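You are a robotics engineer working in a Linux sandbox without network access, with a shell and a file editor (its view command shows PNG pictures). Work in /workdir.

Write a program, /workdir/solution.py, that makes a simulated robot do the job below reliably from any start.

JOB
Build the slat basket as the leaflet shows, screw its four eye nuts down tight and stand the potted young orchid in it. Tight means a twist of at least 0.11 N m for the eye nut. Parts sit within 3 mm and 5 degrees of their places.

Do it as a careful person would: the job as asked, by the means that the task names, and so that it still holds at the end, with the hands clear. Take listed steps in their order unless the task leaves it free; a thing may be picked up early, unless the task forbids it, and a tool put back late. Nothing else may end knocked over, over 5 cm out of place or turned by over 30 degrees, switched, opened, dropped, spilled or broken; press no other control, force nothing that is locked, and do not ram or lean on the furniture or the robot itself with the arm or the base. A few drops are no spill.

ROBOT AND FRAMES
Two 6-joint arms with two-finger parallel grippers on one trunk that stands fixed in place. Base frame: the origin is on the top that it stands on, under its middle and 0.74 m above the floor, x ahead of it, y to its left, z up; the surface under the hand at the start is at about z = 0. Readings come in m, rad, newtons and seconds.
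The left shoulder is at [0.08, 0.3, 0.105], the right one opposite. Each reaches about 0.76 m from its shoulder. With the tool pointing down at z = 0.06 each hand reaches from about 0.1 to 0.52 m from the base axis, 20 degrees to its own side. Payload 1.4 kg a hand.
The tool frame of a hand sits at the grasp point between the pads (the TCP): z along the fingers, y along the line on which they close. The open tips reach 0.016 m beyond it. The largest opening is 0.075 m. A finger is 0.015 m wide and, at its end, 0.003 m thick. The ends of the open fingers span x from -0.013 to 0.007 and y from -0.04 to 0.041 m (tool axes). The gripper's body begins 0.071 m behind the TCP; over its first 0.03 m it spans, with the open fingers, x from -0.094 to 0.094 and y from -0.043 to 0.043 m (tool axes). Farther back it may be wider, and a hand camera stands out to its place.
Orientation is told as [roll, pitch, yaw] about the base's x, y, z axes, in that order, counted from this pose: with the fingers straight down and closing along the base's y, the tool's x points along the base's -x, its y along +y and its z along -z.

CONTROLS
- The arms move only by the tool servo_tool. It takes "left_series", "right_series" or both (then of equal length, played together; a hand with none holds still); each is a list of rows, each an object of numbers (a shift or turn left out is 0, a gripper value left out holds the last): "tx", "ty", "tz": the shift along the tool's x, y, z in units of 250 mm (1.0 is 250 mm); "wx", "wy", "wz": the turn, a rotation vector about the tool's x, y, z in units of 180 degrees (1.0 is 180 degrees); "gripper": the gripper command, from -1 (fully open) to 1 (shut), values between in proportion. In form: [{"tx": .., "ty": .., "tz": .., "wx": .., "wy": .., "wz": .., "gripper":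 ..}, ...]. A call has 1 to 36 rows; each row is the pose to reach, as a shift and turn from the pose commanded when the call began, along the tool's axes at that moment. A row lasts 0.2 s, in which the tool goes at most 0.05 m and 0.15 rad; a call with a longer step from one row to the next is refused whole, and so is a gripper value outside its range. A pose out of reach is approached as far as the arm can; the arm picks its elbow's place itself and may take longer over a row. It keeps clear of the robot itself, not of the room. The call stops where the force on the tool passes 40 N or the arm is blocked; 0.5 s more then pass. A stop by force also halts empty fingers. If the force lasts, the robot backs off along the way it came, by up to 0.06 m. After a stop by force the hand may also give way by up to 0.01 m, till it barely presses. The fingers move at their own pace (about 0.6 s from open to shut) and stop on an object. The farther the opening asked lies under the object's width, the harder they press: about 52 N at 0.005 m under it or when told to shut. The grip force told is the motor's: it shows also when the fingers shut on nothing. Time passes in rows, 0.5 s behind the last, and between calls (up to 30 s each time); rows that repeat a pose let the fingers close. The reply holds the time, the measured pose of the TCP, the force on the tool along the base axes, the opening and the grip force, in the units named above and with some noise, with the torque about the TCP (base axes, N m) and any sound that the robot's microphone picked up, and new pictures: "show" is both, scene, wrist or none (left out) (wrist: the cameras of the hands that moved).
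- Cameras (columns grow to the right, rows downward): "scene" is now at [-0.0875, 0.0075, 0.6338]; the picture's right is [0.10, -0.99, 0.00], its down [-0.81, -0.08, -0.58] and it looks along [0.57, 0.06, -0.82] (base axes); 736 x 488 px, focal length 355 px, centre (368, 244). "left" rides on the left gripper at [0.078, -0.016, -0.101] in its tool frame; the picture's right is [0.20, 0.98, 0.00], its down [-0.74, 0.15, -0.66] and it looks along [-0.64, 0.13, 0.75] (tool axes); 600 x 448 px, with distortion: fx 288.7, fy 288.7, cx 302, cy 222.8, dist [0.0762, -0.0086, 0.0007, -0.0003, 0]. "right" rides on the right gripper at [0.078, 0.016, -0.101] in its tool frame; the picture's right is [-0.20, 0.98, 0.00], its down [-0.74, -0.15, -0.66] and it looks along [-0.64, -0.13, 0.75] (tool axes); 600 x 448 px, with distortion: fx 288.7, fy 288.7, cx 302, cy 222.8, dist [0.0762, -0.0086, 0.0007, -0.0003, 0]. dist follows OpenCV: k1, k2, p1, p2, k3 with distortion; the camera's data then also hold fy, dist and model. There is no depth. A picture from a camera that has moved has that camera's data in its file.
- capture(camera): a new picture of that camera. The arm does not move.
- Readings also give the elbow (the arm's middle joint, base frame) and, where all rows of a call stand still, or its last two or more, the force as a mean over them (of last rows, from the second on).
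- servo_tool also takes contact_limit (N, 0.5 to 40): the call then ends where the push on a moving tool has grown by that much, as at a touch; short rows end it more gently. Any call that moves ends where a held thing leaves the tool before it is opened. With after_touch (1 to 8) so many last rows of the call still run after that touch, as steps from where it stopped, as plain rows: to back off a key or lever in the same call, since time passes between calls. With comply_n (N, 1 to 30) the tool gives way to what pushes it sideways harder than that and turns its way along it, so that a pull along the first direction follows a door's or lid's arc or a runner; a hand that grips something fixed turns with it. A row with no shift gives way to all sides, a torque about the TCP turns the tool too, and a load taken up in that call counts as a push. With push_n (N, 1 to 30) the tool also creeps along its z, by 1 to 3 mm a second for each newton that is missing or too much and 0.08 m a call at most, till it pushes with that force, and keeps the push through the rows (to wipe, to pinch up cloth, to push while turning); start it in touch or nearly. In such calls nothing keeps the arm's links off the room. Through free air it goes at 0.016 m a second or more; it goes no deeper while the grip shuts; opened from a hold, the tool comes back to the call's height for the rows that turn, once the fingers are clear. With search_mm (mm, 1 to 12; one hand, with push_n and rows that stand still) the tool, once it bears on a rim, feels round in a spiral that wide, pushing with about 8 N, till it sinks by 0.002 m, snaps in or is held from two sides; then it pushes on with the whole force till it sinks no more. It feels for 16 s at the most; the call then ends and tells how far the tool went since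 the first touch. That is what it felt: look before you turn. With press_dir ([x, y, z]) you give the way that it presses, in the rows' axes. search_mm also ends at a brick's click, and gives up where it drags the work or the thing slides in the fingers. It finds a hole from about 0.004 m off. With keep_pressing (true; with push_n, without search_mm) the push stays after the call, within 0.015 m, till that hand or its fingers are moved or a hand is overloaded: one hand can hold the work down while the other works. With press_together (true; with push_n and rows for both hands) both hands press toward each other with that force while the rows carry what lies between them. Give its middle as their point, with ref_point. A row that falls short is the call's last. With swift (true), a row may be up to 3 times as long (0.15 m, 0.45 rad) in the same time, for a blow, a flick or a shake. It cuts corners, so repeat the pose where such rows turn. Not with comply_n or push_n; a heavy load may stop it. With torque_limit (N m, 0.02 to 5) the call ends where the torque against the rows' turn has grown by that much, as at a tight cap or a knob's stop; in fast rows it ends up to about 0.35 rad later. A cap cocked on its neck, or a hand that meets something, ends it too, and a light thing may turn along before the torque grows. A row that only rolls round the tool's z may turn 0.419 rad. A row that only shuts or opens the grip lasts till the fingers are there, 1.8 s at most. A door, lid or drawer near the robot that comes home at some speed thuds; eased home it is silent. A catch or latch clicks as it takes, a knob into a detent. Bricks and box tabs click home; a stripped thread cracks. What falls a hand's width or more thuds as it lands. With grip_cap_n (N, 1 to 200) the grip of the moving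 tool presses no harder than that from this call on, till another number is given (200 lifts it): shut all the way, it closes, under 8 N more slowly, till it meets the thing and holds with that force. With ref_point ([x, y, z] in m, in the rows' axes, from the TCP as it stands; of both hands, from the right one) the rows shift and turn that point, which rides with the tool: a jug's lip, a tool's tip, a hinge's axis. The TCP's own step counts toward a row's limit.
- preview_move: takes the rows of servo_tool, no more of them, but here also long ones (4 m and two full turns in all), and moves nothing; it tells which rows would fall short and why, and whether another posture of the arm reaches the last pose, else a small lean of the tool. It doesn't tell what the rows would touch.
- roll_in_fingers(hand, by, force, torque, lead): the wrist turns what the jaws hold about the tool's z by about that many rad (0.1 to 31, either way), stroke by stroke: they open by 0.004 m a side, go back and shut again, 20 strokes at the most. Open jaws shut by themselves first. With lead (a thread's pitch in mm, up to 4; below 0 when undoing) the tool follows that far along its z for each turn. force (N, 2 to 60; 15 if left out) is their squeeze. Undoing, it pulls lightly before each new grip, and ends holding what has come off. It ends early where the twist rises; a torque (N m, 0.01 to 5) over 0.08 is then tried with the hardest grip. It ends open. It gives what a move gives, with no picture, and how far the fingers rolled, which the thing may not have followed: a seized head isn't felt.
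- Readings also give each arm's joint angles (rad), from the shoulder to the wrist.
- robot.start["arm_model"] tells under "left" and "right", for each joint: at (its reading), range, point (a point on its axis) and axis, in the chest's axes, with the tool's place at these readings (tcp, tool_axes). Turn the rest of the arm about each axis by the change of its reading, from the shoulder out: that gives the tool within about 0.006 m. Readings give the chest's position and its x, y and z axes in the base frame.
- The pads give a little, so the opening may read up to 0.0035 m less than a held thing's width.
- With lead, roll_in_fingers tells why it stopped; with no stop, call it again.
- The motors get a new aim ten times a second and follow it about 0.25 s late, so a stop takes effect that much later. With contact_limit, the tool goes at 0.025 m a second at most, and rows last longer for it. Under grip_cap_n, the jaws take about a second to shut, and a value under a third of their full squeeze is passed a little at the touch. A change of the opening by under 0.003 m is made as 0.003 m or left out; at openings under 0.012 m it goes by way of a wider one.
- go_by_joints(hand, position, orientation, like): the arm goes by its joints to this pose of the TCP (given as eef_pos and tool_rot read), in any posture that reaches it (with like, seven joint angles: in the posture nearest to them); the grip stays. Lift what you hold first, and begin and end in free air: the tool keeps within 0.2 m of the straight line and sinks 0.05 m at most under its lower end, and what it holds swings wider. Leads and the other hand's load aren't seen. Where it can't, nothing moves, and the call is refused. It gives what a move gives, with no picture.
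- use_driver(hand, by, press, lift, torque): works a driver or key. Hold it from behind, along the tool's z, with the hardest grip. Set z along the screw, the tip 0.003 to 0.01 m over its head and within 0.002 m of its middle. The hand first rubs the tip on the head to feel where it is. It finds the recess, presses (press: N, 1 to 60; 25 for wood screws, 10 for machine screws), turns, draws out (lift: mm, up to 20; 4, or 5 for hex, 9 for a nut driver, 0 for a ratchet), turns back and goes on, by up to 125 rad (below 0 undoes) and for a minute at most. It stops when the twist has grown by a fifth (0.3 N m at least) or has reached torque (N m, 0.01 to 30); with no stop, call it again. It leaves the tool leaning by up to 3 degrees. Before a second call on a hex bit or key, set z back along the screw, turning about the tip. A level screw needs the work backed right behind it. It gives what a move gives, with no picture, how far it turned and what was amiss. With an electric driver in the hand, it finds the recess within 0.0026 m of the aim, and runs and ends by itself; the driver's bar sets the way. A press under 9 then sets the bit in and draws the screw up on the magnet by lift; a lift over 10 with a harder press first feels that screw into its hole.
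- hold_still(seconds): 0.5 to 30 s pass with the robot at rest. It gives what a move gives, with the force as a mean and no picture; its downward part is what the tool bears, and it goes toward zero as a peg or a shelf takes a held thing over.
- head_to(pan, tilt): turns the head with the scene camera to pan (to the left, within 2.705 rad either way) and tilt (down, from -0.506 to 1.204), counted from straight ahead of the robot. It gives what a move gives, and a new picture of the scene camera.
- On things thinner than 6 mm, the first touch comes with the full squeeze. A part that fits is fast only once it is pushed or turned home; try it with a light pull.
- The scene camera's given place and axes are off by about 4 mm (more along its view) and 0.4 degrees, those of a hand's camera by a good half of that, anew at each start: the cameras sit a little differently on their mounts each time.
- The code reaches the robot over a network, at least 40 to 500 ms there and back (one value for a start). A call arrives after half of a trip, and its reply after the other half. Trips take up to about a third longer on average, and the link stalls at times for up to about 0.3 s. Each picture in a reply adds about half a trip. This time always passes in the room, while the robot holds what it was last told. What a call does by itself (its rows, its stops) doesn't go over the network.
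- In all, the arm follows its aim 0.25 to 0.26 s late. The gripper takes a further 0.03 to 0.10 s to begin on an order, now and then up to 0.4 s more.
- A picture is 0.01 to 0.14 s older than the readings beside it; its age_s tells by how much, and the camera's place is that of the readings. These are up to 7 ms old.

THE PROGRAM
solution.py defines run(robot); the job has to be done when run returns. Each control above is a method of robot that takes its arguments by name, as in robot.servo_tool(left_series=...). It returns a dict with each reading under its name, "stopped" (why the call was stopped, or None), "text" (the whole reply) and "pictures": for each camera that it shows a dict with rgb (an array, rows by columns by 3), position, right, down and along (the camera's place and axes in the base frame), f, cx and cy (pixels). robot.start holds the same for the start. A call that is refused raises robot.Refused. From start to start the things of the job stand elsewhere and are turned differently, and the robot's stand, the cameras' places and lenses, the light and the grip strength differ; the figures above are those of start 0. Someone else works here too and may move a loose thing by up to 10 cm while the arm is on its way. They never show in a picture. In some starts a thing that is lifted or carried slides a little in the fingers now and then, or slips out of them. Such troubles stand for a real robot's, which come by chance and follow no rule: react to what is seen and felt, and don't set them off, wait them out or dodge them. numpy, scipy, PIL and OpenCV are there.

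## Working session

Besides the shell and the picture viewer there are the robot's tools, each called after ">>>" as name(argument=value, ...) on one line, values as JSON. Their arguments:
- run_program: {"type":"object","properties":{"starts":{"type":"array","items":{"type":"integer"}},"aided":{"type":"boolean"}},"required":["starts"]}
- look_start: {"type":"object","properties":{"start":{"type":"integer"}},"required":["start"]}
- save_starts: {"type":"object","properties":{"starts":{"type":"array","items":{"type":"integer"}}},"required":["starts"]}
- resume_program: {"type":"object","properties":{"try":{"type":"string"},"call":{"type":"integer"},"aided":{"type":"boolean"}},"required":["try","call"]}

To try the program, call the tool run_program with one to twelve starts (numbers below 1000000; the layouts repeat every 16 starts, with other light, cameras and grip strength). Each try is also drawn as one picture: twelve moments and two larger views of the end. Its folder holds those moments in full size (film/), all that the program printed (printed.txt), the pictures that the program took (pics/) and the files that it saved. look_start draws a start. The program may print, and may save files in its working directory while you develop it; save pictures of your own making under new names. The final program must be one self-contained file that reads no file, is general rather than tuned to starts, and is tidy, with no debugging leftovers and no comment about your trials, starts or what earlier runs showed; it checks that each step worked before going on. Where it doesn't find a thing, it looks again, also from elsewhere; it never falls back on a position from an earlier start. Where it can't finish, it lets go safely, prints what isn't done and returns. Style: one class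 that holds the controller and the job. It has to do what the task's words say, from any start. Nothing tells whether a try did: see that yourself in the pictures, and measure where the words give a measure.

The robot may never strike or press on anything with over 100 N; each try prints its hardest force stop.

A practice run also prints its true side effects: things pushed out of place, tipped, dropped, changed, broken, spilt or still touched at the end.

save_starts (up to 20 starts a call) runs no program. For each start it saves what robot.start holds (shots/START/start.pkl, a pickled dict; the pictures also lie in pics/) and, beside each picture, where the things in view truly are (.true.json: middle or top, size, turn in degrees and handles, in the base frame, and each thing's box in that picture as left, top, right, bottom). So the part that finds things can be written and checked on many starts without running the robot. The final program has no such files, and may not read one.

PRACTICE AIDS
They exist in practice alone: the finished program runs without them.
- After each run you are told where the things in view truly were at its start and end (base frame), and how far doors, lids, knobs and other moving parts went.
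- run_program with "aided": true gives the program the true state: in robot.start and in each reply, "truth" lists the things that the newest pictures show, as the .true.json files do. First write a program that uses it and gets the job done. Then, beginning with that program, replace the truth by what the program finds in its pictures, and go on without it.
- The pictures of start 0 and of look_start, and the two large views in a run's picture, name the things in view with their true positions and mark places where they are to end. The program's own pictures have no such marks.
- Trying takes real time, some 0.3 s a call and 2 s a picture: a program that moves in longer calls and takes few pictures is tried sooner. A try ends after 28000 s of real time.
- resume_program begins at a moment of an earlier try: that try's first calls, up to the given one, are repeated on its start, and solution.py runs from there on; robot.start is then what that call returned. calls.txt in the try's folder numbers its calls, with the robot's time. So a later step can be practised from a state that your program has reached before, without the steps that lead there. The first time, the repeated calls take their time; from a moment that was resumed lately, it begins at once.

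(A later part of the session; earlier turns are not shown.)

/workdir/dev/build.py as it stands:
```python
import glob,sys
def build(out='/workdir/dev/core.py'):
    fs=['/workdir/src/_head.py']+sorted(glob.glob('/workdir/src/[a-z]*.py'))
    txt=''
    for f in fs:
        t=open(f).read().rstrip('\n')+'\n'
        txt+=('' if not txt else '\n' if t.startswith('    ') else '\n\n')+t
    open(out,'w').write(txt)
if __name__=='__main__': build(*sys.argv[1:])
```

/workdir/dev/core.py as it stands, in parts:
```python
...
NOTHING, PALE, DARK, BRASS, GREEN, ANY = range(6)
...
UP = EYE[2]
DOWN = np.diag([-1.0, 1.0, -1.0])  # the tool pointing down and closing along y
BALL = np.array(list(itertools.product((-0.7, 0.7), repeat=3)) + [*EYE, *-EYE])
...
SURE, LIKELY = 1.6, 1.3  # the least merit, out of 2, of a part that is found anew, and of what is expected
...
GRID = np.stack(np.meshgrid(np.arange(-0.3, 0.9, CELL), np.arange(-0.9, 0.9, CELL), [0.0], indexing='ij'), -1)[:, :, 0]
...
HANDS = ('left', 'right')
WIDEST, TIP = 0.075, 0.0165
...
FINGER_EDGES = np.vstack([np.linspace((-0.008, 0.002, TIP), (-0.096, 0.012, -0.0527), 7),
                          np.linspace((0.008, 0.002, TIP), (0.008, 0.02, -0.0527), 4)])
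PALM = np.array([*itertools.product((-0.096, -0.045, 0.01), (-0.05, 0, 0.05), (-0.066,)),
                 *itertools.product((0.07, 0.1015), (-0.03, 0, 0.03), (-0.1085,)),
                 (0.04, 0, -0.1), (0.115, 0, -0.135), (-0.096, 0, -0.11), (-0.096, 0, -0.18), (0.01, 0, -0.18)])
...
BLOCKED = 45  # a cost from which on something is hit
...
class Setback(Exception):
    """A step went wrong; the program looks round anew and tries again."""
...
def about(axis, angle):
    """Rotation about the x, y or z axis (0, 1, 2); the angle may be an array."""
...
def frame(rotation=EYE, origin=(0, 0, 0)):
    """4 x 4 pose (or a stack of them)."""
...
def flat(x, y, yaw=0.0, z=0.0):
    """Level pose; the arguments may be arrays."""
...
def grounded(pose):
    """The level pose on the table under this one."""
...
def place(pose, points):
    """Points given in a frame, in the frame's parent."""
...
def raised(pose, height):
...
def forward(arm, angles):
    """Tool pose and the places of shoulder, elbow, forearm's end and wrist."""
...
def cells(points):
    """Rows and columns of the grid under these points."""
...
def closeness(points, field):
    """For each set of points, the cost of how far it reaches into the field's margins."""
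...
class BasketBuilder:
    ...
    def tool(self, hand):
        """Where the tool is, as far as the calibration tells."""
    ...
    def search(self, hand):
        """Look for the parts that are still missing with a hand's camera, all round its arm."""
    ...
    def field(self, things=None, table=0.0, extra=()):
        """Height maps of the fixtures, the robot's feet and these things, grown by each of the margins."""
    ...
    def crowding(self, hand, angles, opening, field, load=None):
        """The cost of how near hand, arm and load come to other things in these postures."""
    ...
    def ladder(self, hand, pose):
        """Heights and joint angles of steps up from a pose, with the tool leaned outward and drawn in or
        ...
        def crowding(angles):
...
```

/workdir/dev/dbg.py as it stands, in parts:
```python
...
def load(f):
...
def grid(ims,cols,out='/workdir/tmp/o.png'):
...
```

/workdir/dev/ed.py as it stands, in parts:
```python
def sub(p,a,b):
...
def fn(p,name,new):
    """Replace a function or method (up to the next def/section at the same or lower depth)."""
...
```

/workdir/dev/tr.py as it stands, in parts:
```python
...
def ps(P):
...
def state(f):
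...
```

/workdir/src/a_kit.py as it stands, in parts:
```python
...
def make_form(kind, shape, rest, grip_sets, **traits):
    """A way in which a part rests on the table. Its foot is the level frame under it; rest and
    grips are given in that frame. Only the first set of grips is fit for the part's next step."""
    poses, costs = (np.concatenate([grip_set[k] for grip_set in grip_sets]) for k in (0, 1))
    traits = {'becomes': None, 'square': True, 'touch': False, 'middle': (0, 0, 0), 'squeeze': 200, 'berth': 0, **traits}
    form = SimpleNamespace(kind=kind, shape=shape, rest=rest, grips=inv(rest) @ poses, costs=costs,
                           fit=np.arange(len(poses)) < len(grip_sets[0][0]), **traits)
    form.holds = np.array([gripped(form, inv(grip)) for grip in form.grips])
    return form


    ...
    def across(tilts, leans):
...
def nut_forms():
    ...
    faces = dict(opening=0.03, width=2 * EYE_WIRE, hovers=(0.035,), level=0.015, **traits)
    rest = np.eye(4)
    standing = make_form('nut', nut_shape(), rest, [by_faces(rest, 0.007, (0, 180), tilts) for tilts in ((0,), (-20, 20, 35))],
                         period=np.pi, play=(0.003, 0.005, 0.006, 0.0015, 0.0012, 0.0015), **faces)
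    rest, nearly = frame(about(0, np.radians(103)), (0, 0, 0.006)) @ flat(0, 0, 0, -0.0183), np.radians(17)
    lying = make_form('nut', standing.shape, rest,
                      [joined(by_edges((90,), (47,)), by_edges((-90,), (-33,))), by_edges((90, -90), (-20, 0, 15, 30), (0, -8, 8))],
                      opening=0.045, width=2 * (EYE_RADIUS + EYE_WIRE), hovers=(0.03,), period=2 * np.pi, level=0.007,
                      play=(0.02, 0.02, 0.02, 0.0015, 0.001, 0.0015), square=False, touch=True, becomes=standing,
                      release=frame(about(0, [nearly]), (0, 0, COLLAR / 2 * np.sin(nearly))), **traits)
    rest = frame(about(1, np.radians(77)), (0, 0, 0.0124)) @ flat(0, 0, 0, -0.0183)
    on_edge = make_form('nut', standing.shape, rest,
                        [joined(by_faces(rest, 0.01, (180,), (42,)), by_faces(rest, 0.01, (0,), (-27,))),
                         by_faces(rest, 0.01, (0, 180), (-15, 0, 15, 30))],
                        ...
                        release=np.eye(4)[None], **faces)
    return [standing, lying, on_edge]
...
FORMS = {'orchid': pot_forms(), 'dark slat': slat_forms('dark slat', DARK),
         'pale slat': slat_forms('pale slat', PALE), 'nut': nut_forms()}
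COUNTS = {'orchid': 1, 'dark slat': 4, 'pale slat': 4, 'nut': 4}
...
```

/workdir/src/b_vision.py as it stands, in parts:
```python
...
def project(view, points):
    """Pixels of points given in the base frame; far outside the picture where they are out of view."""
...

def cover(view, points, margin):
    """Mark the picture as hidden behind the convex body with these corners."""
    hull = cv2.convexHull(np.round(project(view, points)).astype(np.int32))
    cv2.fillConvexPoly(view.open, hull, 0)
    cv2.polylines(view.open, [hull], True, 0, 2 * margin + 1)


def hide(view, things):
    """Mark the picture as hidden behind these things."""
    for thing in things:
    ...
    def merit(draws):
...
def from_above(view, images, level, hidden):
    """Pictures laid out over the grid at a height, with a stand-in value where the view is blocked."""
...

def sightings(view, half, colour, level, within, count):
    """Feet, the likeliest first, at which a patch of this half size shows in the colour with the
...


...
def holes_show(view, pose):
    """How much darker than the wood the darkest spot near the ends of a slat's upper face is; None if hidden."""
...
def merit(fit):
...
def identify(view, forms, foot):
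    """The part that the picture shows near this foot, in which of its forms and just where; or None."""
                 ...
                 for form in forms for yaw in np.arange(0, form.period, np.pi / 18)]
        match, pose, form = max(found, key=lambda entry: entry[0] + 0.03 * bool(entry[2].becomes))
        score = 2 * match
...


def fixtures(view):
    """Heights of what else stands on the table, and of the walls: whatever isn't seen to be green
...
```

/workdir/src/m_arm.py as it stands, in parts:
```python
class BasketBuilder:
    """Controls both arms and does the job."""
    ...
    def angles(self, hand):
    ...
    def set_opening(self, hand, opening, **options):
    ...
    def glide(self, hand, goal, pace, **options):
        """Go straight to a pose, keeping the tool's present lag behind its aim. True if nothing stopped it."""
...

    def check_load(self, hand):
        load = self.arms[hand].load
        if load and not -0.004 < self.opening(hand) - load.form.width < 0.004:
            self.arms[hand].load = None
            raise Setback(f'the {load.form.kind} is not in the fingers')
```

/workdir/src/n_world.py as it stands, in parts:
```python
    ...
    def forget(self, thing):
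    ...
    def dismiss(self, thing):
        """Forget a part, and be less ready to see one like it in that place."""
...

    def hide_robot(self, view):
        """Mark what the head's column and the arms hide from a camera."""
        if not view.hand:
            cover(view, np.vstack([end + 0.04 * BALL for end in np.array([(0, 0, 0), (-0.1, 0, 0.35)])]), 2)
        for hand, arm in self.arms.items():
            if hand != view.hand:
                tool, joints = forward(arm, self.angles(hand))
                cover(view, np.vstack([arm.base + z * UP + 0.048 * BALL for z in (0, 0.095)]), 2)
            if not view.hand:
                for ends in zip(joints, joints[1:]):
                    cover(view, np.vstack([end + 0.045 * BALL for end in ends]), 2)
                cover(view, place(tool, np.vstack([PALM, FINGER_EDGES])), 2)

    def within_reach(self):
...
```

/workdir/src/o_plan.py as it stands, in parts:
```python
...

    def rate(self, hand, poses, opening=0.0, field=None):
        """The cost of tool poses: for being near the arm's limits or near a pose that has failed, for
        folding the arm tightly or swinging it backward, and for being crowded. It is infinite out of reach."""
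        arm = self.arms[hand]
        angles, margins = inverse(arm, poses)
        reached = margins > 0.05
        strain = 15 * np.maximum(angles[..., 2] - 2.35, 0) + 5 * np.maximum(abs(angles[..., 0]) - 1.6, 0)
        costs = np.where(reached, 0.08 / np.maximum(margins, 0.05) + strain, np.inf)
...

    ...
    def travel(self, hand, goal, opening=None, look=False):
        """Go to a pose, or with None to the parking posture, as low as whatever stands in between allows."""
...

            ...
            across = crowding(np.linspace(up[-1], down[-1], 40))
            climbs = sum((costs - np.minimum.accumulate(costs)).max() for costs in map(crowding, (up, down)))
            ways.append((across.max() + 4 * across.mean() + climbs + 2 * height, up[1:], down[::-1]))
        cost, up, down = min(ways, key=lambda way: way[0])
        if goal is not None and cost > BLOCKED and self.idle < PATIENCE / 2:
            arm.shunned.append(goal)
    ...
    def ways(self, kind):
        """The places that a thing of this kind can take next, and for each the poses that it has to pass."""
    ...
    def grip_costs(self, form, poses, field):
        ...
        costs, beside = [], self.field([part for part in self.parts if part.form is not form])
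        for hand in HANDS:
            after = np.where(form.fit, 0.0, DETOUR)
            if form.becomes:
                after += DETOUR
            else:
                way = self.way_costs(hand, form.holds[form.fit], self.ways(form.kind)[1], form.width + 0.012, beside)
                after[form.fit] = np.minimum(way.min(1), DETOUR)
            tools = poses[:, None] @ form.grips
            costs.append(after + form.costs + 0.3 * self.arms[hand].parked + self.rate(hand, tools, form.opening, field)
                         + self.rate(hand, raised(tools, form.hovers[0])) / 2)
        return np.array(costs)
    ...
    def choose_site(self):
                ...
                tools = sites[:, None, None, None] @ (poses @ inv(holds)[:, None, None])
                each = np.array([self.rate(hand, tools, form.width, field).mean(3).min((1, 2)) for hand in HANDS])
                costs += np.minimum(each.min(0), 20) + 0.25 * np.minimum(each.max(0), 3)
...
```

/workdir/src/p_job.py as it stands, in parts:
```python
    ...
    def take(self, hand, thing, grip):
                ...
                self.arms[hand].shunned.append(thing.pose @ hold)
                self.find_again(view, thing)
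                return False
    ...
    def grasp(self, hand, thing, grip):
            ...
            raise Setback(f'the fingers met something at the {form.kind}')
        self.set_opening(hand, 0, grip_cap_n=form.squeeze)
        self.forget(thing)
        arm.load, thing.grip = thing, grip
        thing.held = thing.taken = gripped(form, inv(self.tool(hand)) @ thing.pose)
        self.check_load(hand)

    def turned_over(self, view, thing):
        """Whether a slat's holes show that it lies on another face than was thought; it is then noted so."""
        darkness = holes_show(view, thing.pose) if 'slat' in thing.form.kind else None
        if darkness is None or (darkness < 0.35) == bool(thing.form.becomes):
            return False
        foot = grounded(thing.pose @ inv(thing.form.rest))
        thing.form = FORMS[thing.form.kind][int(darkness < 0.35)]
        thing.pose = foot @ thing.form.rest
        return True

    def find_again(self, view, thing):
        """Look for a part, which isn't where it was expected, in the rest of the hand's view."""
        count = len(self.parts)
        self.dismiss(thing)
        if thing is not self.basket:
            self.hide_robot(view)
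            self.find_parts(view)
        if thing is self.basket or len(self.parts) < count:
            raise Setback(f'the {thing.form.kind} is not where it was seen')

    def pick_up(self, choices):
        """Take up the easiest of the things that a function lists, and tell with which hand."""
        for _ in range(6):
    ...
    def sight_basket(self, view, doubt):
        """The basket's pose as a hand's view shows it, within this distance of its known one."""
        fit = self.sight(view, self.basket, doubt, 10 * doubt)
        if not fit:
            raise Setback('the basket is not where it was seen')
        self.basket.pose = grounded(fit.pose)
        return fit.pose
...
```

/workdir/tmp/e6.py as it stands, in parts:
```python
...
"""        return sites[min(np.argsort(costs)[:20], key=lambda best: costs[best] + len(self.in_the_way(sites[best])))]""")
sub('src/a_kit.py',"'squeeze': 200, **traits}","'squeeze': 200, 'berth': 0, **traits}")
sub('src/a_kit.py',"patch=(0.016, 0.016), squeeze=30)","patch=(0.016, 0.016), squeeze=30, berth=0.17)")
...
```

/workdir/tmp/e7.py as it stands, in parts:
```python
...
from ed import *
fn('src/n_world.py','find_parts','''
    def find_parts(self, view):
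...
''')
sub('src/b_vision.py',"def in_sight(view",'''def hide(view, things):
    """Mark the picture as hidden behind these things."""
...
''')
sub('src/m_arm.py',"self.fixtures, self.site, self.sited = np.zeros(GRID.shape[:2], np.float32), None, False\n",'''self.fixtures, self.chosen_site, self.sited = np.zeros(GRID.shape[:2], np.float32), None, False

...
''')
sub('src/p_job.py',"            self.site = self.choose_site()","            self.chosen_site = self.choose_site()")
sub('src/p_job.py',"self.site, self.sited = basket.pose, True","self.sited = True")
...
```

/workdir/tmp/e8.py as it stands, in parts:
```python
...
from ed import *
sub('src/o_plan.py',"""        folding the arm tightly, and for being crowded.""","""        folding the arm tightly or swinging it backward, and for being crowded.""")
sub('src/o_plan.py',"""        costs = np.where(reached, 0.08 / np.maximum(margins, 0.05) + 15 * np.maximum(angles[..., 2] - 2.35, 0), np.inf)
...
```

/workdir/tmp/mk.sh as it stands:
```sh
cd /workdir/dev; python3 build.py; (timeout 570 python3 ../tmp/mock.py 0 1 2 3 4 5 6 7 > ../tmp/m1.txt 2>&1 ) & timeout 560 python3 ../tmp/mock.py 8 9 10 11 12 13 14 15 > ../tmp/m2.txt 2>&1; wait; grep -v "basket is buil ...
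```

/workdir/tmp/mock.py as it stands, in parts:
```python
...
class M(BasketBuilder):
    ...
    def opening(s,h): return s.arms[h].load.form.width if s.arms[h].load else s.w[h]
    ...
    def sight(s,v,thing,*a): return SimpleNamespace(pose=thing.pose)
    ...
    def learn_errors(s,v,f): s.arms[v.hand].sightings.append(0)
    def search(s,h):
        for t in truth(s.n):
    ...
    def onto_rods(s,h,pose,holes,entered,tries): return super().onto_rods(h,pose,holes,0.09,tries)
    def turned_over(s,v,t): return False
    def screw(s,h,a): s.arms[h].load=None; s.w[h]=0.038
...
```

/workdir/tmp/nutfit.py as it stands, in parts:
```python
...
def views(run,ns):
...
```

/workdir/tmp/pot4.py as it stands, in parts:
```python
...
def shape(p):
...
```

```bash
cd /workdir; python3 - <<'E'
import re,glob,numpy as np
for kind in ('floor','nut','dark slat','pale slat','orchid'):
    M=[]
    for f in glob.glob('runs/037_start*/out.txt'):
        for l in open(f):
            m=re.search(r'^ *(\d+).* sight %s n(\d+) e([\d.]+) c([\d.]+) s([\d.]+)'%kind,l)
            if m: M.append((float(m[3])+float(m[4]),f[14:16],m[1],m[2],m[5]))
    M.sort(); print(kind,len(M),np.percentile([m[0] for m in M],[1,5,25,50]).round(2),[('%.2f'%m[0],)+m[1:] for m in M[:5]])
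E
W=200 tmp/lg 037_start36 52 75 all | cut -c1-200 | head -50
```

```text
floor 487 [1.51 1.56 1.65 1.73] [('1.39', '39', '150', '416', '5.7'), ('1.46', '39', '147', '406', '3.8'), ('1.46', '39', '368', '251', '1.5'), ('1.49', '35', '170', '318', '1.1'), ('1.51', '34', '142', '312', '1.4')]
nut 101 [1.5  1.55 1.67 1.74] [('1.45', '35', '425', '121', '2.1'), ('1.50', '37', '409', '119', '0.7'), ('1.54', '34', '352', '119', '0.8'), ('1.54', '35', '174', '118', '13.6'), ('1.55', '34', '175', '118', '1.3')]
dark slat 40 [1.71 1.74 1.84 1.92] [('1.70', '33', '110', '60', '6.2'), ('1.73', '35', '126', '63', '1.4'), ('1.74', '35', '53', '63', '2.2'), ('1.81', '34', '99', '64', '0.4'), ('1.82', '33', '38', '60', '5.6')]
pale slat 47 [1.62 1.68 1.82 1.9 ] [('1.60', '36', '84', '58', '28.8'), ('1.65', '35', '143', '52', '10.8'), ('1.67', '35', '87', '60', '1.9'), ('1.70', '35', '159', '45', '4.9'), ('1.71', '35', '144', '59', '0.4')]
orchid 14 [1.65 1.67 1.72 1.78] [('1.64', '35', '546', '64', '1.6'), ('1.68', '32', '179', '67', '2.4'), ('1.68', '35', '547', '76', '0.9'), ('1.71', '32', '180', '114', '0.7'), ('1.73', '32', '546', '114', '2.4')]
  52  162.5    . L 7 {'contact_limit': 10} (258.8,-49.2,53.0 y135 t20) F [0.4, -0.6, -0.1] Tz 0.01 w 0.0149 
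  52  162.5   < lower 0.0004 cpu 0.0
  53  164.1   . L 3  (258.6,-49.1,52.5 y135 t20) F [-0.1, 0.2, 0.5] Tz -0.01 w 0.0301 
  53  164.1 > add dark slat
  53  164.1  > choose_grip [pale slat(112.8,-117.6,7.5 y140 t0)]
  53  164.1  < choose_grip [right pale slat(112.8,-117.6,7.5 y140 t0) 1] cpu 0.1
  53  164.1  > calibrate right
  54  168.2    . L 15  (309.8,295.0,494.5 y-178 t85) F [0.0, -0.9, -0.5] Tz 0.04 w 0.0301 
  55  171.7   . R 13  (244.6,-99.9,146.0 y154 t20) F [0.4, 0.7, -0.7] Tz 0.02 w 0.075 
  55  171.7   sight floor n433 e0.86 c0.93 s3.1(231.5,-86.8,0.5 y46 t0) moved [3.4 5.  0.5] TRUE d(2.5,-3.8) z49.0 yaw-134 tilt0
  56  176.7   . R 14  (190.7,-139.1,145.7 y-129 t39) F [-0.2, 0.0, 0.8] Tz 0.04 w 0.075 
  56  176.7   sight floor n498 e0.87 c0.85 s1.6(233.8,-87.9,1.3 y46 t0) moved [ 2.  -0.4  1.3] TRUE d(4.8,-4.9) z49.0 yaw-134 tilt0
  57  180.8   . R 13  (264.6,-139.3,144.3 y-52 t20) F [1.6, 0.1, 0.2] Tz 0.01 w 0.075 
  57  180.8   sight floor n445 e0.85 c0.83 s2.8(233.0,-87.0,0.9 y46 t0) moved [1.7 0.6 0.9] TRUE d(4.0,-4.0) z49.0 yaw-134 tilt0
  57  180.8  > choose_grip [pale slat(112.8,-117.6,7.5 y140 t0)]
  57  180.8  < choose_grip [right pale slat(112.8,-117.6,7.5 y140 t0) 3] cpu 0.0
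  57  180.8  > take right pale slat(112.8,-117.6,7.5 y140 t0) 3
  58  185.0   . R 11  (110.3,-119.1,59.5 y-41 t15) F [-0.2, 0.0, 0.5] Tz 0.0 w 0.036 
  58  185.0   sight pale slat n73 e0.89 c0.86 s10.3(110.3,-120.9,10.9 y139 t0) moved [-2.5 -3.3  3.4] TRUE d(-0.7,-5.9) z8.0 yaw139 tilt0
  58  185.0   holes 0.8244631
  58  185.0   > grasp right pale slat(110.3,-120.9,10.9 y139 t0) 3
  59  187.7    . R 3  (107.3,-123.1,40.6 y-41 t15) F [-0.2, -0.1, 1.4] Tz 0.0 w 0.036 
  59  187.7    > lower right (107.5,-124.2,27.0 y-41 t15) 0 0.1200 8
  60  189.1     . R 3 {'contact_limit': 8} (107.3,-124.9,26.9 y-41 t15) F [1.0, 0.3, 0.4] Tz 0.0 w 0.036 
  60  189.1    < lower -0.0002 cpu 0.0
  61  190.7    . R 3 {'grip_cap_n': 200} (108.1,-124.4,28.0 y-41 t16) F [-1.9, -0.4, 9.3] Tz 0.0 w 0.0155 
  62  192.1   . R 3  (107.0,-125.4,61.0 y-41 t16) F [0.9, 0.1, 0.4] Tz 0.02 w 0.0152 
  62  192.1   sight_load True [-0.  -0.4 -0.2] [-1.1 -0.9  0.8]
  62  192.1  < take True cpu 2.4
  62  192.1  > choose_way right dark slat
  62  192.1  > put_down right
  62  192.1   > choose_spot right
  62  192.1   < choose_spot [pale slat (312.6,34.9,0.0 y-36 t0) (312.6,34.9,7.5 y-36 t0)] cpu 0.3
  62  192.1   > lay right (312.6,34.9,7.5 y-36 t0)
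  62  192.1    !! Setback there is no free way to a pose
  62  192.1 > put_down right
  62  192.1  > choose_spot right
  62  192.1  < choose_spot [pale slat (381.3,-42.3,0.0 y-27 t0) (381.3,-42.3,7.5 y-27 t0)] cpu 0.2
  62  192.1  > lay right (381.3,-42.3,7.5 y-27 t0)
  62  192.1   !! Setback there is no free way to a pose
  62  192.1 > put_down right
  62  192.1  > choose_spot right
  62  192.1  < choose_spot [pale slat (470.9,-90.2,0.0 y141 t0) (470.9,-90.2,7.5 y141 t0)] cpu 0.3
  62  192.1  > lay right (470.9,-90.2,7.5 y141 t0)
  62  192.1   !! Setback there is no free way to a pose
  62  192.1 > put_down right
  62  192.1  > choose_spot right
  62  192.1  < choose_spot [pale slat (498.6,-137.5,0.0 y128 t0) (498.6,-137.5,7.5 y128 t0)] cpu 0.3
  62  192.1  > lay right (498.6,-137.5,7.5 y128 t0)
  62  192.1   !! Setback there is no free way to a pose
```

```bash
cd /workdir; cat > tmp/nf.py <<'E'
import sys; sys.path.insert(0,'/workdir/dev')
from tr import *
s=state('/workdir/runs/037_start36/st0062.pkl'); h='right'; arm=s.arms[h]; field=s.field(table=0.001)
H,A=s.ladder(h,s.tool(h)); tool,j=forward(arm,A)
print(np.round(H,3)); print(s.crowding(h,A,0.016,field,arm.load))
for name,P in (('palm',PALM),('load',place(arm.load.held,np.vstack(arm.load.shape.pieces)))):
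    print(name,closeness(place(tool,P),field))
for t in tool: print(ps(t),end=' ')
W=place(tool[3],PALM); print((W*1000).round()); print(field[0][cells(W)])
print(arm.base)
E
python3 tmp/nf.py; W=200 tmp/lg 037_start36 62 70 all | grep -v -e choose_spot -e put_down| cut -c1-200 | tail -22
```

```text
[0.061 0.081 0.101 0.121 0.141 0.161 0.181 0.201 0.221 0.241 0.261 0.281]
[ 8.  8. 68. 68.  8.  8.  1.  1.  8. 68. 68. 68.]
palm [1. 1. 1. 0. 0. 0. 0. 0. 0. 0. 0. 0.]
load [1. 0. 0. 0. 0. 0. 0. 0. 0. 0. 0. 0.]
(107.0,-125.4,61.0 y-41 t16) (107.0,-125.4,81.0 y-41 t16) (107.0,-125.4,101.0 y-41 t16) (107.0,-125.4,121.0 y-41 t16) (107.0,-125.4,141.0 y-41 t16) (107.0,-125.4,161.0 y-41 t16) (107.0,-125.4,181.0 y-41 t16) (107.0,-125.4,201.0 y-41 t16) (107.0,-125.4,221.0 y-40 t20) (107.0,-125.4,241.0 y-40 t26) (107.0,-125.4,261.0 y-40 t31) (107.0,-125.4,281.0 y-39 t35) [[  54.  -40.  199.]
 [  23.  -77.  185.]
 [  -9. -113.  172.]
 [  93.  -73.  198.]
 [  62. -110.  185.]
 [  30. -146.  172.]
 [ 135. -109.  198.]
 [ 103. -146.  185.]
 [  72. -182.  171.]
 [ 161. -171.  233.]
 [ 142. -193.  225.]
 [ 123. -215.  217.]
 [ 185. -192.  233.]
 [ 166. -214.  225.]
 [ 147. -236.  217.]
 [ 121. -172.  217.]
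 [ 172. -228.  250.]
 [  15.  -86.  228.]
 [   4. -100.  295.]
 [  84. -169.  294.]]
[0.004 0.004 0.004 0.004 0.004 0.004 0.004 0.004 0.004 0.004 0.004 0.004 0.004 0.004 0.004 0.004 0.004 0.004 0.004 0.004]
[ 0.0524 -0.3064  0.    ]
  62  192.1  > lay right (138.7,32.0,7.5 y63 t0)
  63  201.7   . R 23  (136.5,30.5,58.7 y-117 t0) F [-0.6, -0.2, -0.2] Tz 0.01 w 0.0149 
  63  201.7   sight_load True [-0.  -0.   0.1] [ 0.   0.2 -0.7]
  64  203.5   . R 3  (138.1,30.7,35.9 y-117 t0) F [-0.4, 0.2, 0.0] Tz -0.01 w 0.0149 
  64  203.5   > lower right (137.3,31.0,25.2 y-117 t0) 0.0080 0.0500 3
  65  205.4    . R 9 {'contact_limit': 3} (137.7,31.2,28.4 y-117 t0) F [-0.5, -0.5, 0.1] Tz -0.01 w 0.0149 ["stopped in row 5 (right hand): the force on the tool changed by as much as was asked; the c
  66  206.7    . R 6 {'contact_limit': 3} (137.2,31.1,28.5 y-117 t0) F [0.7, -0.1, -0.8] Tz -0.03 w 0.0149 ["stopped in row 2 (right hand): the force on the tool changed by as much as was asked; the c
  66  206.7   < lower 0.0033 cpu 0.0
  67  208.3   . R 3  (137.7,31.1,29.0 y-117 t0) F [-1.0, -0.7, -0.1] Tz -0.01 w 0.036 
  67  208.3 > survey
  68  212.6   . R 17  (305.0,-305.7,494.4 y180 t85) F [0.6, 1.1, 1.1] Tz -0.02 w 0.036 
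  69  213.9  > find_basket view
  69  213.9  < find_basket True cpu 0.4
  69  213.9  parts ['orchid(332.0,-231.0,0.0 y-0 t0)1.82', 'dark slat(459.1,381.0,7.5 y94 t0)1.81', 'dark slat(337.0,367.4,7.5 y94 t0)1.79', 'dark slat(506.3,332.1,7.5 y99 t0)1.67', 'pale slat(446.5,-
  69  213.9 > add dark slat
  69  213.9  > choose_grip [dark slat(459.1,381.0,7.5 y94 t0) dark slat(337.0,367.4,7.5 y94 t0) dark slat(506.3,332.1,7.5 y99 t0)]
  69  213.9  < choose_grip [left dark slat(337.0,367.4,7.5 y94 t0) 10] cpu 0.1
  69  213.9  > take left dark slat(337.0,367.4,7.5 y94 t0) 10
  70  221.7   . L 16  (336.8,359.9,57.0 y-86 t20) F [-0.6, -1.0, 1.2] Tz 0.02 w 0.036 
  70  221.7   sight dark slat n62 e1.00 c1.00 s2.5(332.2,364.2,9.0 y94 t0) moved [-4.8 -3.2  1.5] TRUE d(-1.8,-4.8) z8.0 yaw-86 tilt0
  70  221.7   holes 0.85258156
  70  221.7   > grasp left dark slat(332.2,364.2,9.0 y94 t0) 10
```

```bash
cd /workdir; cat >> tmp/nf.py <<'E'
for k in (2,3,9):
    links=(j[k,1:,None]+0.045*BALL[8:]).reshape(-1,3); hh=field[0][cells(links)]
    print(k,(j[k]*1000).round().tolist(),[((p*1000).round().tolist(),round(float(x),3)) for p,x in zip(links,hh) if x>p[2]])
im=np.clip(field[0]/0.3,0,1)*255; cv2.imwrite('/workdir/tmp/o.png',cv2.resize(im[::-1,::-1].astype(np.uint8),None,fx=2,fy=2,interpolation=0))
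E
python3 tmp/nf.py | tail -3
```

```text
2 [[52.0, -286.0, 105.0], [56.0, -398.0, 344.0], [46.0, -147.0, 334.0], [45.0, -131.0, 262.0]] [([56.0, -443.0, 344.0], 1.003)]
3 [[52.0, -286.0, 105.0], [56.0, -398.0, 344.0], [46.0, -147.0, 354.0], [45.0, -131.0, 282.0]] [([56.0, -443.0, 344.0], 1.003)]
9 [[50.0, -287.0, 105.0], [64.0, -408.0, 339.0], [39.0, -189.0, 462.0], [36.0, -161.0, 394.0]] [([64.0, -453.0, 339.0], 1.003)]
```

View /workdir/tmp/o.png

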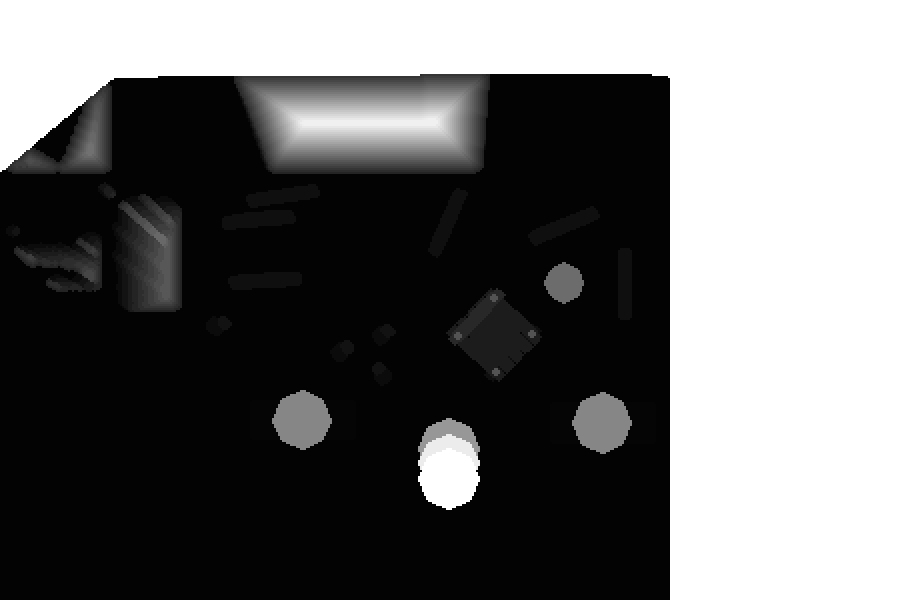

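```bash
cd /workdir; F=""; for n in 32 33 34 35 36 37 38 39; do f=$(ls runs/037_start$n/v*_parts.jpg | head -1); cp $f tmp/s$n.jpg; F="$F tmp/s$n.jpg"; done; python3 tmp/mont.py tmp/o.png 3 0.55 $F
```

```text
(no output)
```

View /workdir/tmp/o.png

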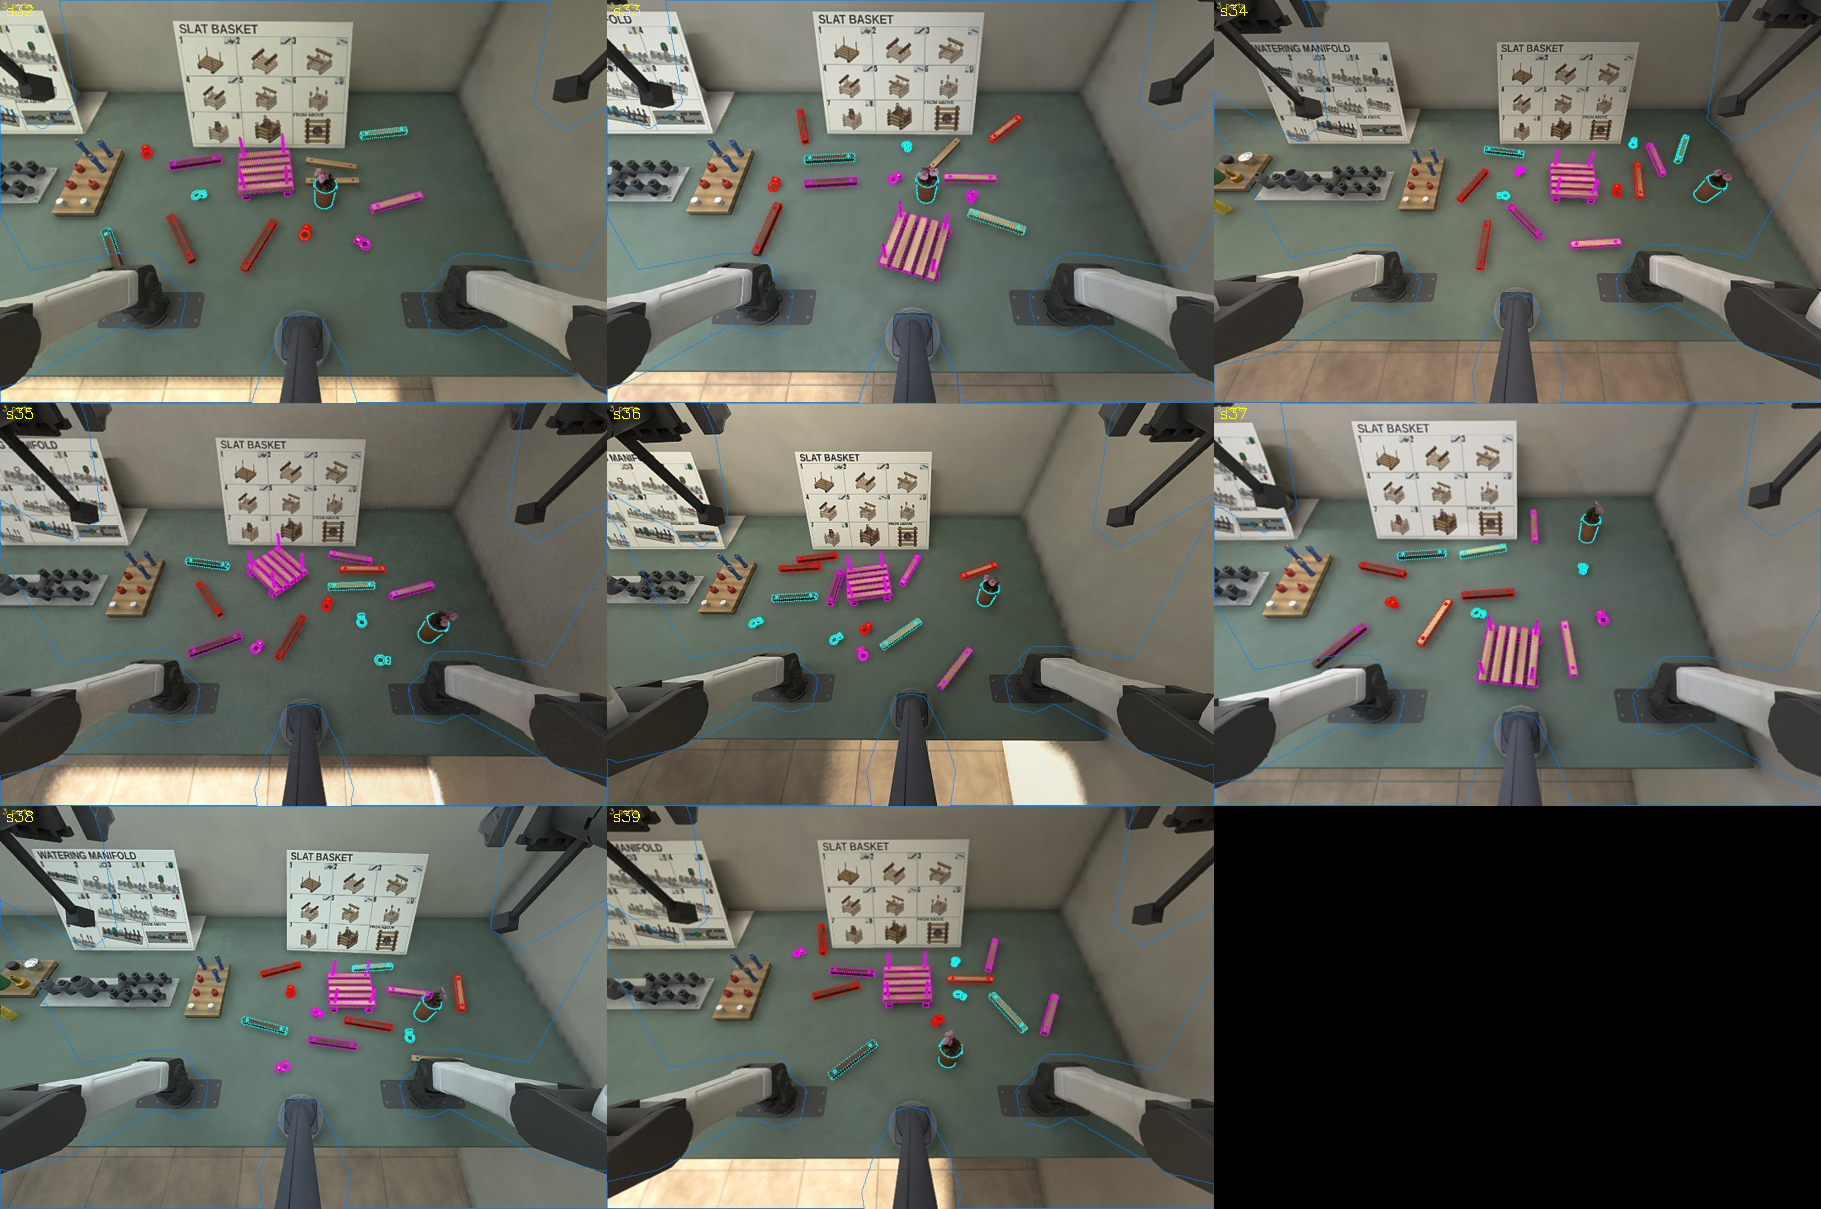

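```bash
cd /workdir; cat > tmp/e9.py <<'E'
import sys; sys.path.insert(0,'/workdir/dev')
from ed import *
# forms
sub('src/a_kit.py',"'squeeze': 200, 'berth': 0, **traits}","'squeeze': 200, 'berth': 0,\n              'favour': 0, **traits}")
sub('src/a_kit.py',"square=False, touch=True, becomes=standing,","square=False, touch=True, favour=0.03, becomes=standing,")
sub('src/b_vision.py',"entry[0] + 0.03 * bool(entry[2].becomes)","entry[0] + entry[2].favour")
# cover
fn('src/b_vision.py','cover','''
def cover(view, points, margin):
    """Mark the picture as hidden behind the convex body with these corners."""
    points = points[(points - view.pose[:3, 3]) @ view.pose[:3, 2] > 0.005]
    if len(points):
        hull = cv2.convexHull(np.round(project(view, points)).astype(np.int32))
        cv2.fillConvexPoly(view.open, hull, 0)
        cv2.polylines(view.open, [hull], True, 0, 2 * margin + 1)
''')
sub('src/b_vision.py','''def sightings(view,''','''def screened(points, eyes, heights):
    """Whether the lines of sight between points and eyes pass under a height map."""
    along = (points + share * (eyes - points) for share in np.linspace(0.25, 1, 14) ** 2)
    return np.any([heights[cells(spots)] > spots[..., 2] for spots in along], axis=0)


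def sightings(view,''')
fn('src/n_world.py','hide_robot','''
    def hide_robot(self, view):
        """Mark what the head's column and the arms hide from a camera."""
        cover(view, np.vstack([end + 0.04 * BALL for end in np.array([(0, 0, 0), (-0.1, 0, 0.35)])]), 2)
        for hand, arm in self.arms.items():
            cover(view, np.vstack([arm.base + z * UP + 0.048 * BALL for z in (0, 0.095)]), 2)
            if not view.hand:
                tool, joints = forward(arm, self.angles(hand))
                for ends in zip(joints, joints[1:]):
                    cover(view, np.vstack([end + 0.045 * BALL for end in ends]), 2)
                cover(view, place(tool, np.vstack([PALM, FINGER_EDGES])), 2)
''')
sub('src/n_world.py','''        for hand in HANDS:
            if any(self.missing(kind) for kind in COUNTS):
                self.search(hand)
                hide(view, self.parts)
                self.fixtures = fixtures(view)
''','''        if any(map(self.missing, COUNTS)):
            self.search(view)
            hide(view, self.parts)
            self.fixtures = fixtures(view)
''')
fn('src/n_world.py','search','''
    def lookouts(self, hand, spots):
        """Tool poses in free air all round an arm, and for each which of these spots its camera sees from there."""
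        arm, field = self.arms[hand], self.field()
        swing, reach, roll, height, tilt, lean = np.random.default_rng(self.idle).uniform(
            (-1.5, 0.14, -np.pi, 0.13, -0.4, -0.3), (1.5, 0.5, np.pi, 0.2, 0.5, 0.3), (1500, 6)).T
        poses = flat(*arm.base[:2], swing) @ flat(reach, 0, roll, height) @ frame(about(1, -tilt) @ about(0, lean) @ DOWN)
        poses = poses[self.rate(hand, poses, WIDEST, field) < 1][:200]
        cameras = poses @ arm.mount
        x, y, depth = np.moveaxis(place(inv(cameras), spots), -1, 0)
        framed = (abs(x) < 0.7 * depth) & (abs(y + 0.25 * depth) < 0.3 * depth) & (depth < 0.35)
        return poses, framed & ~screened(spots, cameras[:, None, :3, 3], field[0] * (field[0] > 0.06))

    def search(self, scene):
        """Look for the missing parts with the hands' cameras, each time where most can be seen of what
        was hidden from the scene's view, or had a part's colour in it."""
        green, warm = from_above(scene, scene.colours[[GREEN, ANY]], 0.005, 0)
        vacant = self.within_reach() & (self.field()[0] == self.field([])[0]) & (self.fixtures < 0.06)
        doubts = (vacant * (1 - green + 4 * warm) * np.where(GRID[..., 0] > 0.08, 1, 0.2))[::4, ::4]
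        spots, doubts = GRID[::4, ::4][doubts > 0.1], doubts[doubts > 0.1]
        lookouts = {hand: self.lookouts(hand, spots) for hand in HANDS}
        for _ in range(6 + self.idle):
            gains = {hand: seen @ doubts * (0.6 if self.arms[hand].parked else 1) for hand, (_, seen) in lookouts.items()}
            hand = max(HANDS, key=lambda each: gains[each].max(initial=0))
            pose, seen = (column[gains[hand].argmax()] for column in lookouts[hand])
            doubts[seen] *= 0.2
            self.calibrate(hand)
            self.travel(hand, pose, WIDEST, look=True)
            view = self.look(hand)
            self.hide_robot(view)
            self.find_parts(view)
            if not any(map(self.missing, COUNTS)):
                return
''')
# planning
sub('src/o_plan.py',"def rate(self, hand, poses, opening=0.0, field=None):","def rate(self, hand, poses, opening=0.0, field=None, spare=0.0):")
sub('src/o_plan.py','''It is infinite out of reach."""''','''It is infinite out of reach,
        or within the angle that the joints are to have to spare."""''')
sub('src/o_plan.py','''        reached = margins > 0.05
''','''        reached = margins > spare + max(0.05 - 0.01 * self.idle, 0.005)
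''')
sub('src/o_plan.py',"self.rate(hand, tools, form.width, field).mean(3)","self.rate(hand, tools, form.width, field, 0.05).mean(3)")
sub('src/o_plan.py','''            climbs = sum((costs - np.minimum.accumulate(costs)).max() for costs in map(crowding, (up, down)))
            ways.append((across.max() + 4 * across.mean() + climbs + 2 * height, up[1:], down[::-1]))
        cost, up, down = min(ways, key=lambda way: way[0])
        if goal is not None and cost > BLOCKED and''','''            leaving, nearing = ((costs - np.minimum.accumulate(costs)).max() for costs in map(crowding, (up, down)))
            ways.append((across.max() + 4 * across.mean() + leaving + nearing + 2 * height, leaving, up[1:], down[::-1]))
        cost, leaving, up, down = min(ways, key=lambda way: way[0])
        if goal is not None and cost - leaving > BLOCKED and''')
sub('src/o_plan.py','''            costs.append(after + form.costs + 0.3 * self.arms[hand].parked + self.rate(hand, tools, form.opening, field)
                         + self.rate(hand, raised(tools, form.hovers[0])) / 2)''','''            hovers = raised(tools, form.hovers[0])
            unseen = screened(place(poses, [form.middle]), (hovers @ self.arms[hand].mount)[..., :3, 3], field[1] - 0.007)
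            costs.append(after + form.costs + 0.3 * self.arms[hand].parked + self.rate(hand, tools, form.opening, field)
                         + self.rate(hand, hovers) / 2 + 8 * unseen)''')
# arm
sub('src/m_arm.py','''    def check_load(self, hand):
''','''    def check_load(self, hand):
        """Make sure that the load is in the fingers; if not, open them before they catch hold of it anyhow."""
''')
sub('src/m_arm.py','''            self.arms[hand].load = None
            raise''','''            self.arms[hand].load = None
            self.set_opening(hand, load.form.opening)
            raise''')
# job
sub('src/p_job.py','''        self.set_opening(hand, 0, grip_cap_n=form.squeeze)
''','''        self.set_opening(hand, 0, grip_cap_n=form.squeeze)
        if form.width < 0.009 < self.opening(hand):  # the fingers have caught a nut's collar
            self.set_opening(hand, form.opening)
            self.glide(hand, raised(self.tool(hand), 0.004), 0.12)
            self.set_opening(hand, 0)
            thing.pose = raised(thing.pose, 0.004)
''')
fn('src/p_job.py','turned_over','''
    def turned_over(self, view, thing):
        """Whether a nut's outline or a slat's holes show that it rests in another form than was
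        thought; it is then noted so."""
        kind, foot, form = thing.form.kind, grounded(thing.pose @ inv(thing.form.rest)), thing.form
        if kind == 'nut':
            found = identify(view, FORMS[kind], foot)
            if found.merit > SURE:
                form, foot = found.form, found.pose @ inv(found.form.rest)
        elif 'slat' in kind and holes_show(view, thing.pose) is not None:
            form = FORMS[kind][int(holes_show(view, thing.pose) < 0.35)]
        if form is thing.form:
            return False
        thing.form, thing.pose = form, foot @ form.rest
        return True
''')
fn('src/p_job.py','find_again','''
    def find_again(self, view, thing):
        """Look for a part, which isn't where it was expected, in the rest of the hand's view."""
        count = len(self.parts)
        if thing is not self.basket:
            self.forget(thing)
            self.hide_robot(view)
            self.find_parts(view)
        self.dismiss(thing)
        if thing is self.basket or len(self.parts) < count:
            raise Setback(f'the {thing.form.kind} is not where it was seen')
''')
sub('src/p_job.py','''        fit = self.sight(view, self.basket, doubt, 10 * doubt)
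        if not fit:''','''        fit = self.sight(view, self.basket, doubt, 10 * doubt)
        if not fit or merit(fit) < LIKELY + 0.2:
            fit = max(filter(None, (fit, self.sight(view, self.basket, 0.015, 0.2))), key=merit, default=None)
        if not fit:''')
sub('src/p_job.py','''as a hand's view shows it, within this distance of its known one."""''','''as a hand's view shows it, likely within this distance of its known one."""''')
sub('tmp/mock.py','def search(s,h):','def search(s,view):')
E
python3 tmp/e9.py; python3 dev/build.py; cat > tmp/srch.py <<'E'
import sys; sys.path.insert(0,'/workdir/tmp')
from mock import *
ims=[]
class S(M):
    search=BasketBuilder.search
    def survey(s): BasketBuilder.survey(s)
    def missing(s,k): return 1 if getattr(s,'force',0) else super().missing(k)
    def lookouts(s,h,spots):
        s.spots=spots; t0=time.time(); r=super().lookouts(h,spots); print(h,len(spots),len(r[0]),'%.1fs'%(time.time()-t0)); s.lo=getattr(s,'lo',{}); s.lo[h]=r; return r
    def calibrate(s,h): pass
    def look(s,h): return SimpleNamespace(hand=h,tool=s.tool(h))
    def hide_robot(s,v):
        if not v.hand: super().hide_robot(v)
    def find_parts(s,v):
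        if not v.hand: super().find_parts(v); s.force=1; s.views=[]; return
        P,seen=s.lo[v.hand]; k=norm(P[:,:3,3]-v.tool[:3,3],axis=1).argmin(); s.views.append((v.hand,P[k],seen[k]))
for n in map(int,sys.argv[1:]):
    s=S(n); s.survey()
    im=np.dstack([(np.clip(s.field()[0]/0.15,0,1)*128).astype(np.uint8)]*3); im=cv2.resize(im,None,fx=2,fy=2,interpolation=0)
    def px(p): r,c=cells(np.asarray(p)); return int(2*c),int(2*r)
    for p in s.spots: cv2.circle(im,px(p),1,(255,255,255),-1)
    C=[(0,0,255),(0,255,0),(255,0,0),(0,255,255),(255,0,255),(255,255,0)]; done=np.zeros(len(s.spots),bool)
    for k,(h,P,seen) in enumerate(s.views):
        for p in s.spots[seen&~done]: cv2.circle(im,px(p),3,C[k],-1)
        done|=seen; cv2.circle(im,px((P@s.arms[h].mount)[:3,3]),8,C[k],2)
    print(n,[h[0] for h,_,_ in s.views],s.logs); ims.append(im[::-1,::-1][80:520,60:760].copy())
grid(ims,2)
E
python3 tmp/srch.py 0 6 4 9
```

```text
left 1480 200 0.4s
right 1480 169 0.4s
0 ['l', 'l', 'l', 'l', 'l', 'l'] []
left 2012 200 1.8s
right 2012 200 0.4s
6 ['l', 'l', 'l', 'r', 'r', 'r'] []
left 1576 200 0.3s
right 1576 128 0.2s
4 ['l', 'l', 'l', 'l', 'l', 'l'] []
left 1142 200 0.4s
right 1142 123 0.3s
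9 ['l', 'l', 'l', 'l', 'l', 'l'] []
```

View /workdir/tmp/o.png

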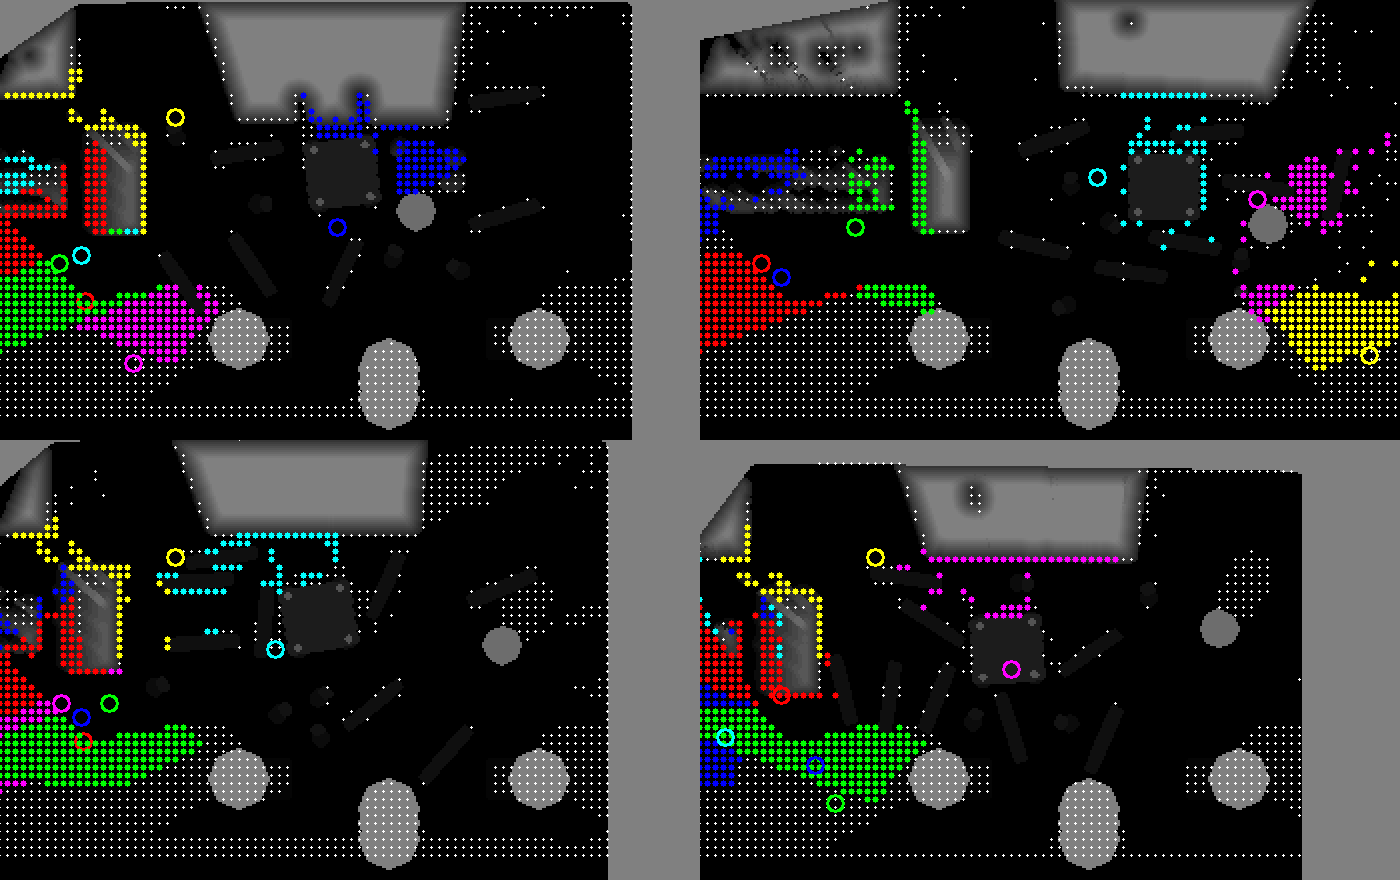

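```bash
cd /workdir; cat > tmp/e9.py <<'E'
import sys; sys.path.insert(0,'/workdir/dev')
from ed import *
sub('src/n_world.py','''        vacant = self.within_reach() & (self.field()[0] == self.field([])[0]) & (self.fixtures < 0.06)
        doubts = (vacant * (1 - green + 4 * warm) * np.where(GRID[..., 0] > 0.08, 1, 0.2))[::4, ::4]
        spots, doubts = GRID[::4, ::4][doubts > 0.1], doubts[doubts > 0.1]
''','''        bare = self.field([])
        vacant = (self.field()[0] == bare[0]) & (bare[2] < 0.1)
        central = np.where(GRID[..., 0] > 0.08, 1, 0.2) / (1 + (norm(GRID - (0.3, 0, 0), axis=2) / 0.42) ** 10)
        doubts = (vacant * central * (1 - green + 4 * warm))[::4, ::4]
        spots, doubts = GRID[::4, ::4][doubts > 0.03], doubts[doubts > 0.03]
''')
E
python3 tmp/e9.py; python3 dev/build.py;python3 tmp/srch.py 0 6 4 9 | grep -v -e ^left -e ^right
```

```text
0 ['r', 'r', 'r', 'r', 'r', 'r'] []
6 ['l', 'l', 'l', 'l', 'r', 'r'] []
4 ['r', 'r', 'l', 'l', 'l', 'l'] []
9 ['r', 'r', 'l', 'l', 'l', 'l'] []
```

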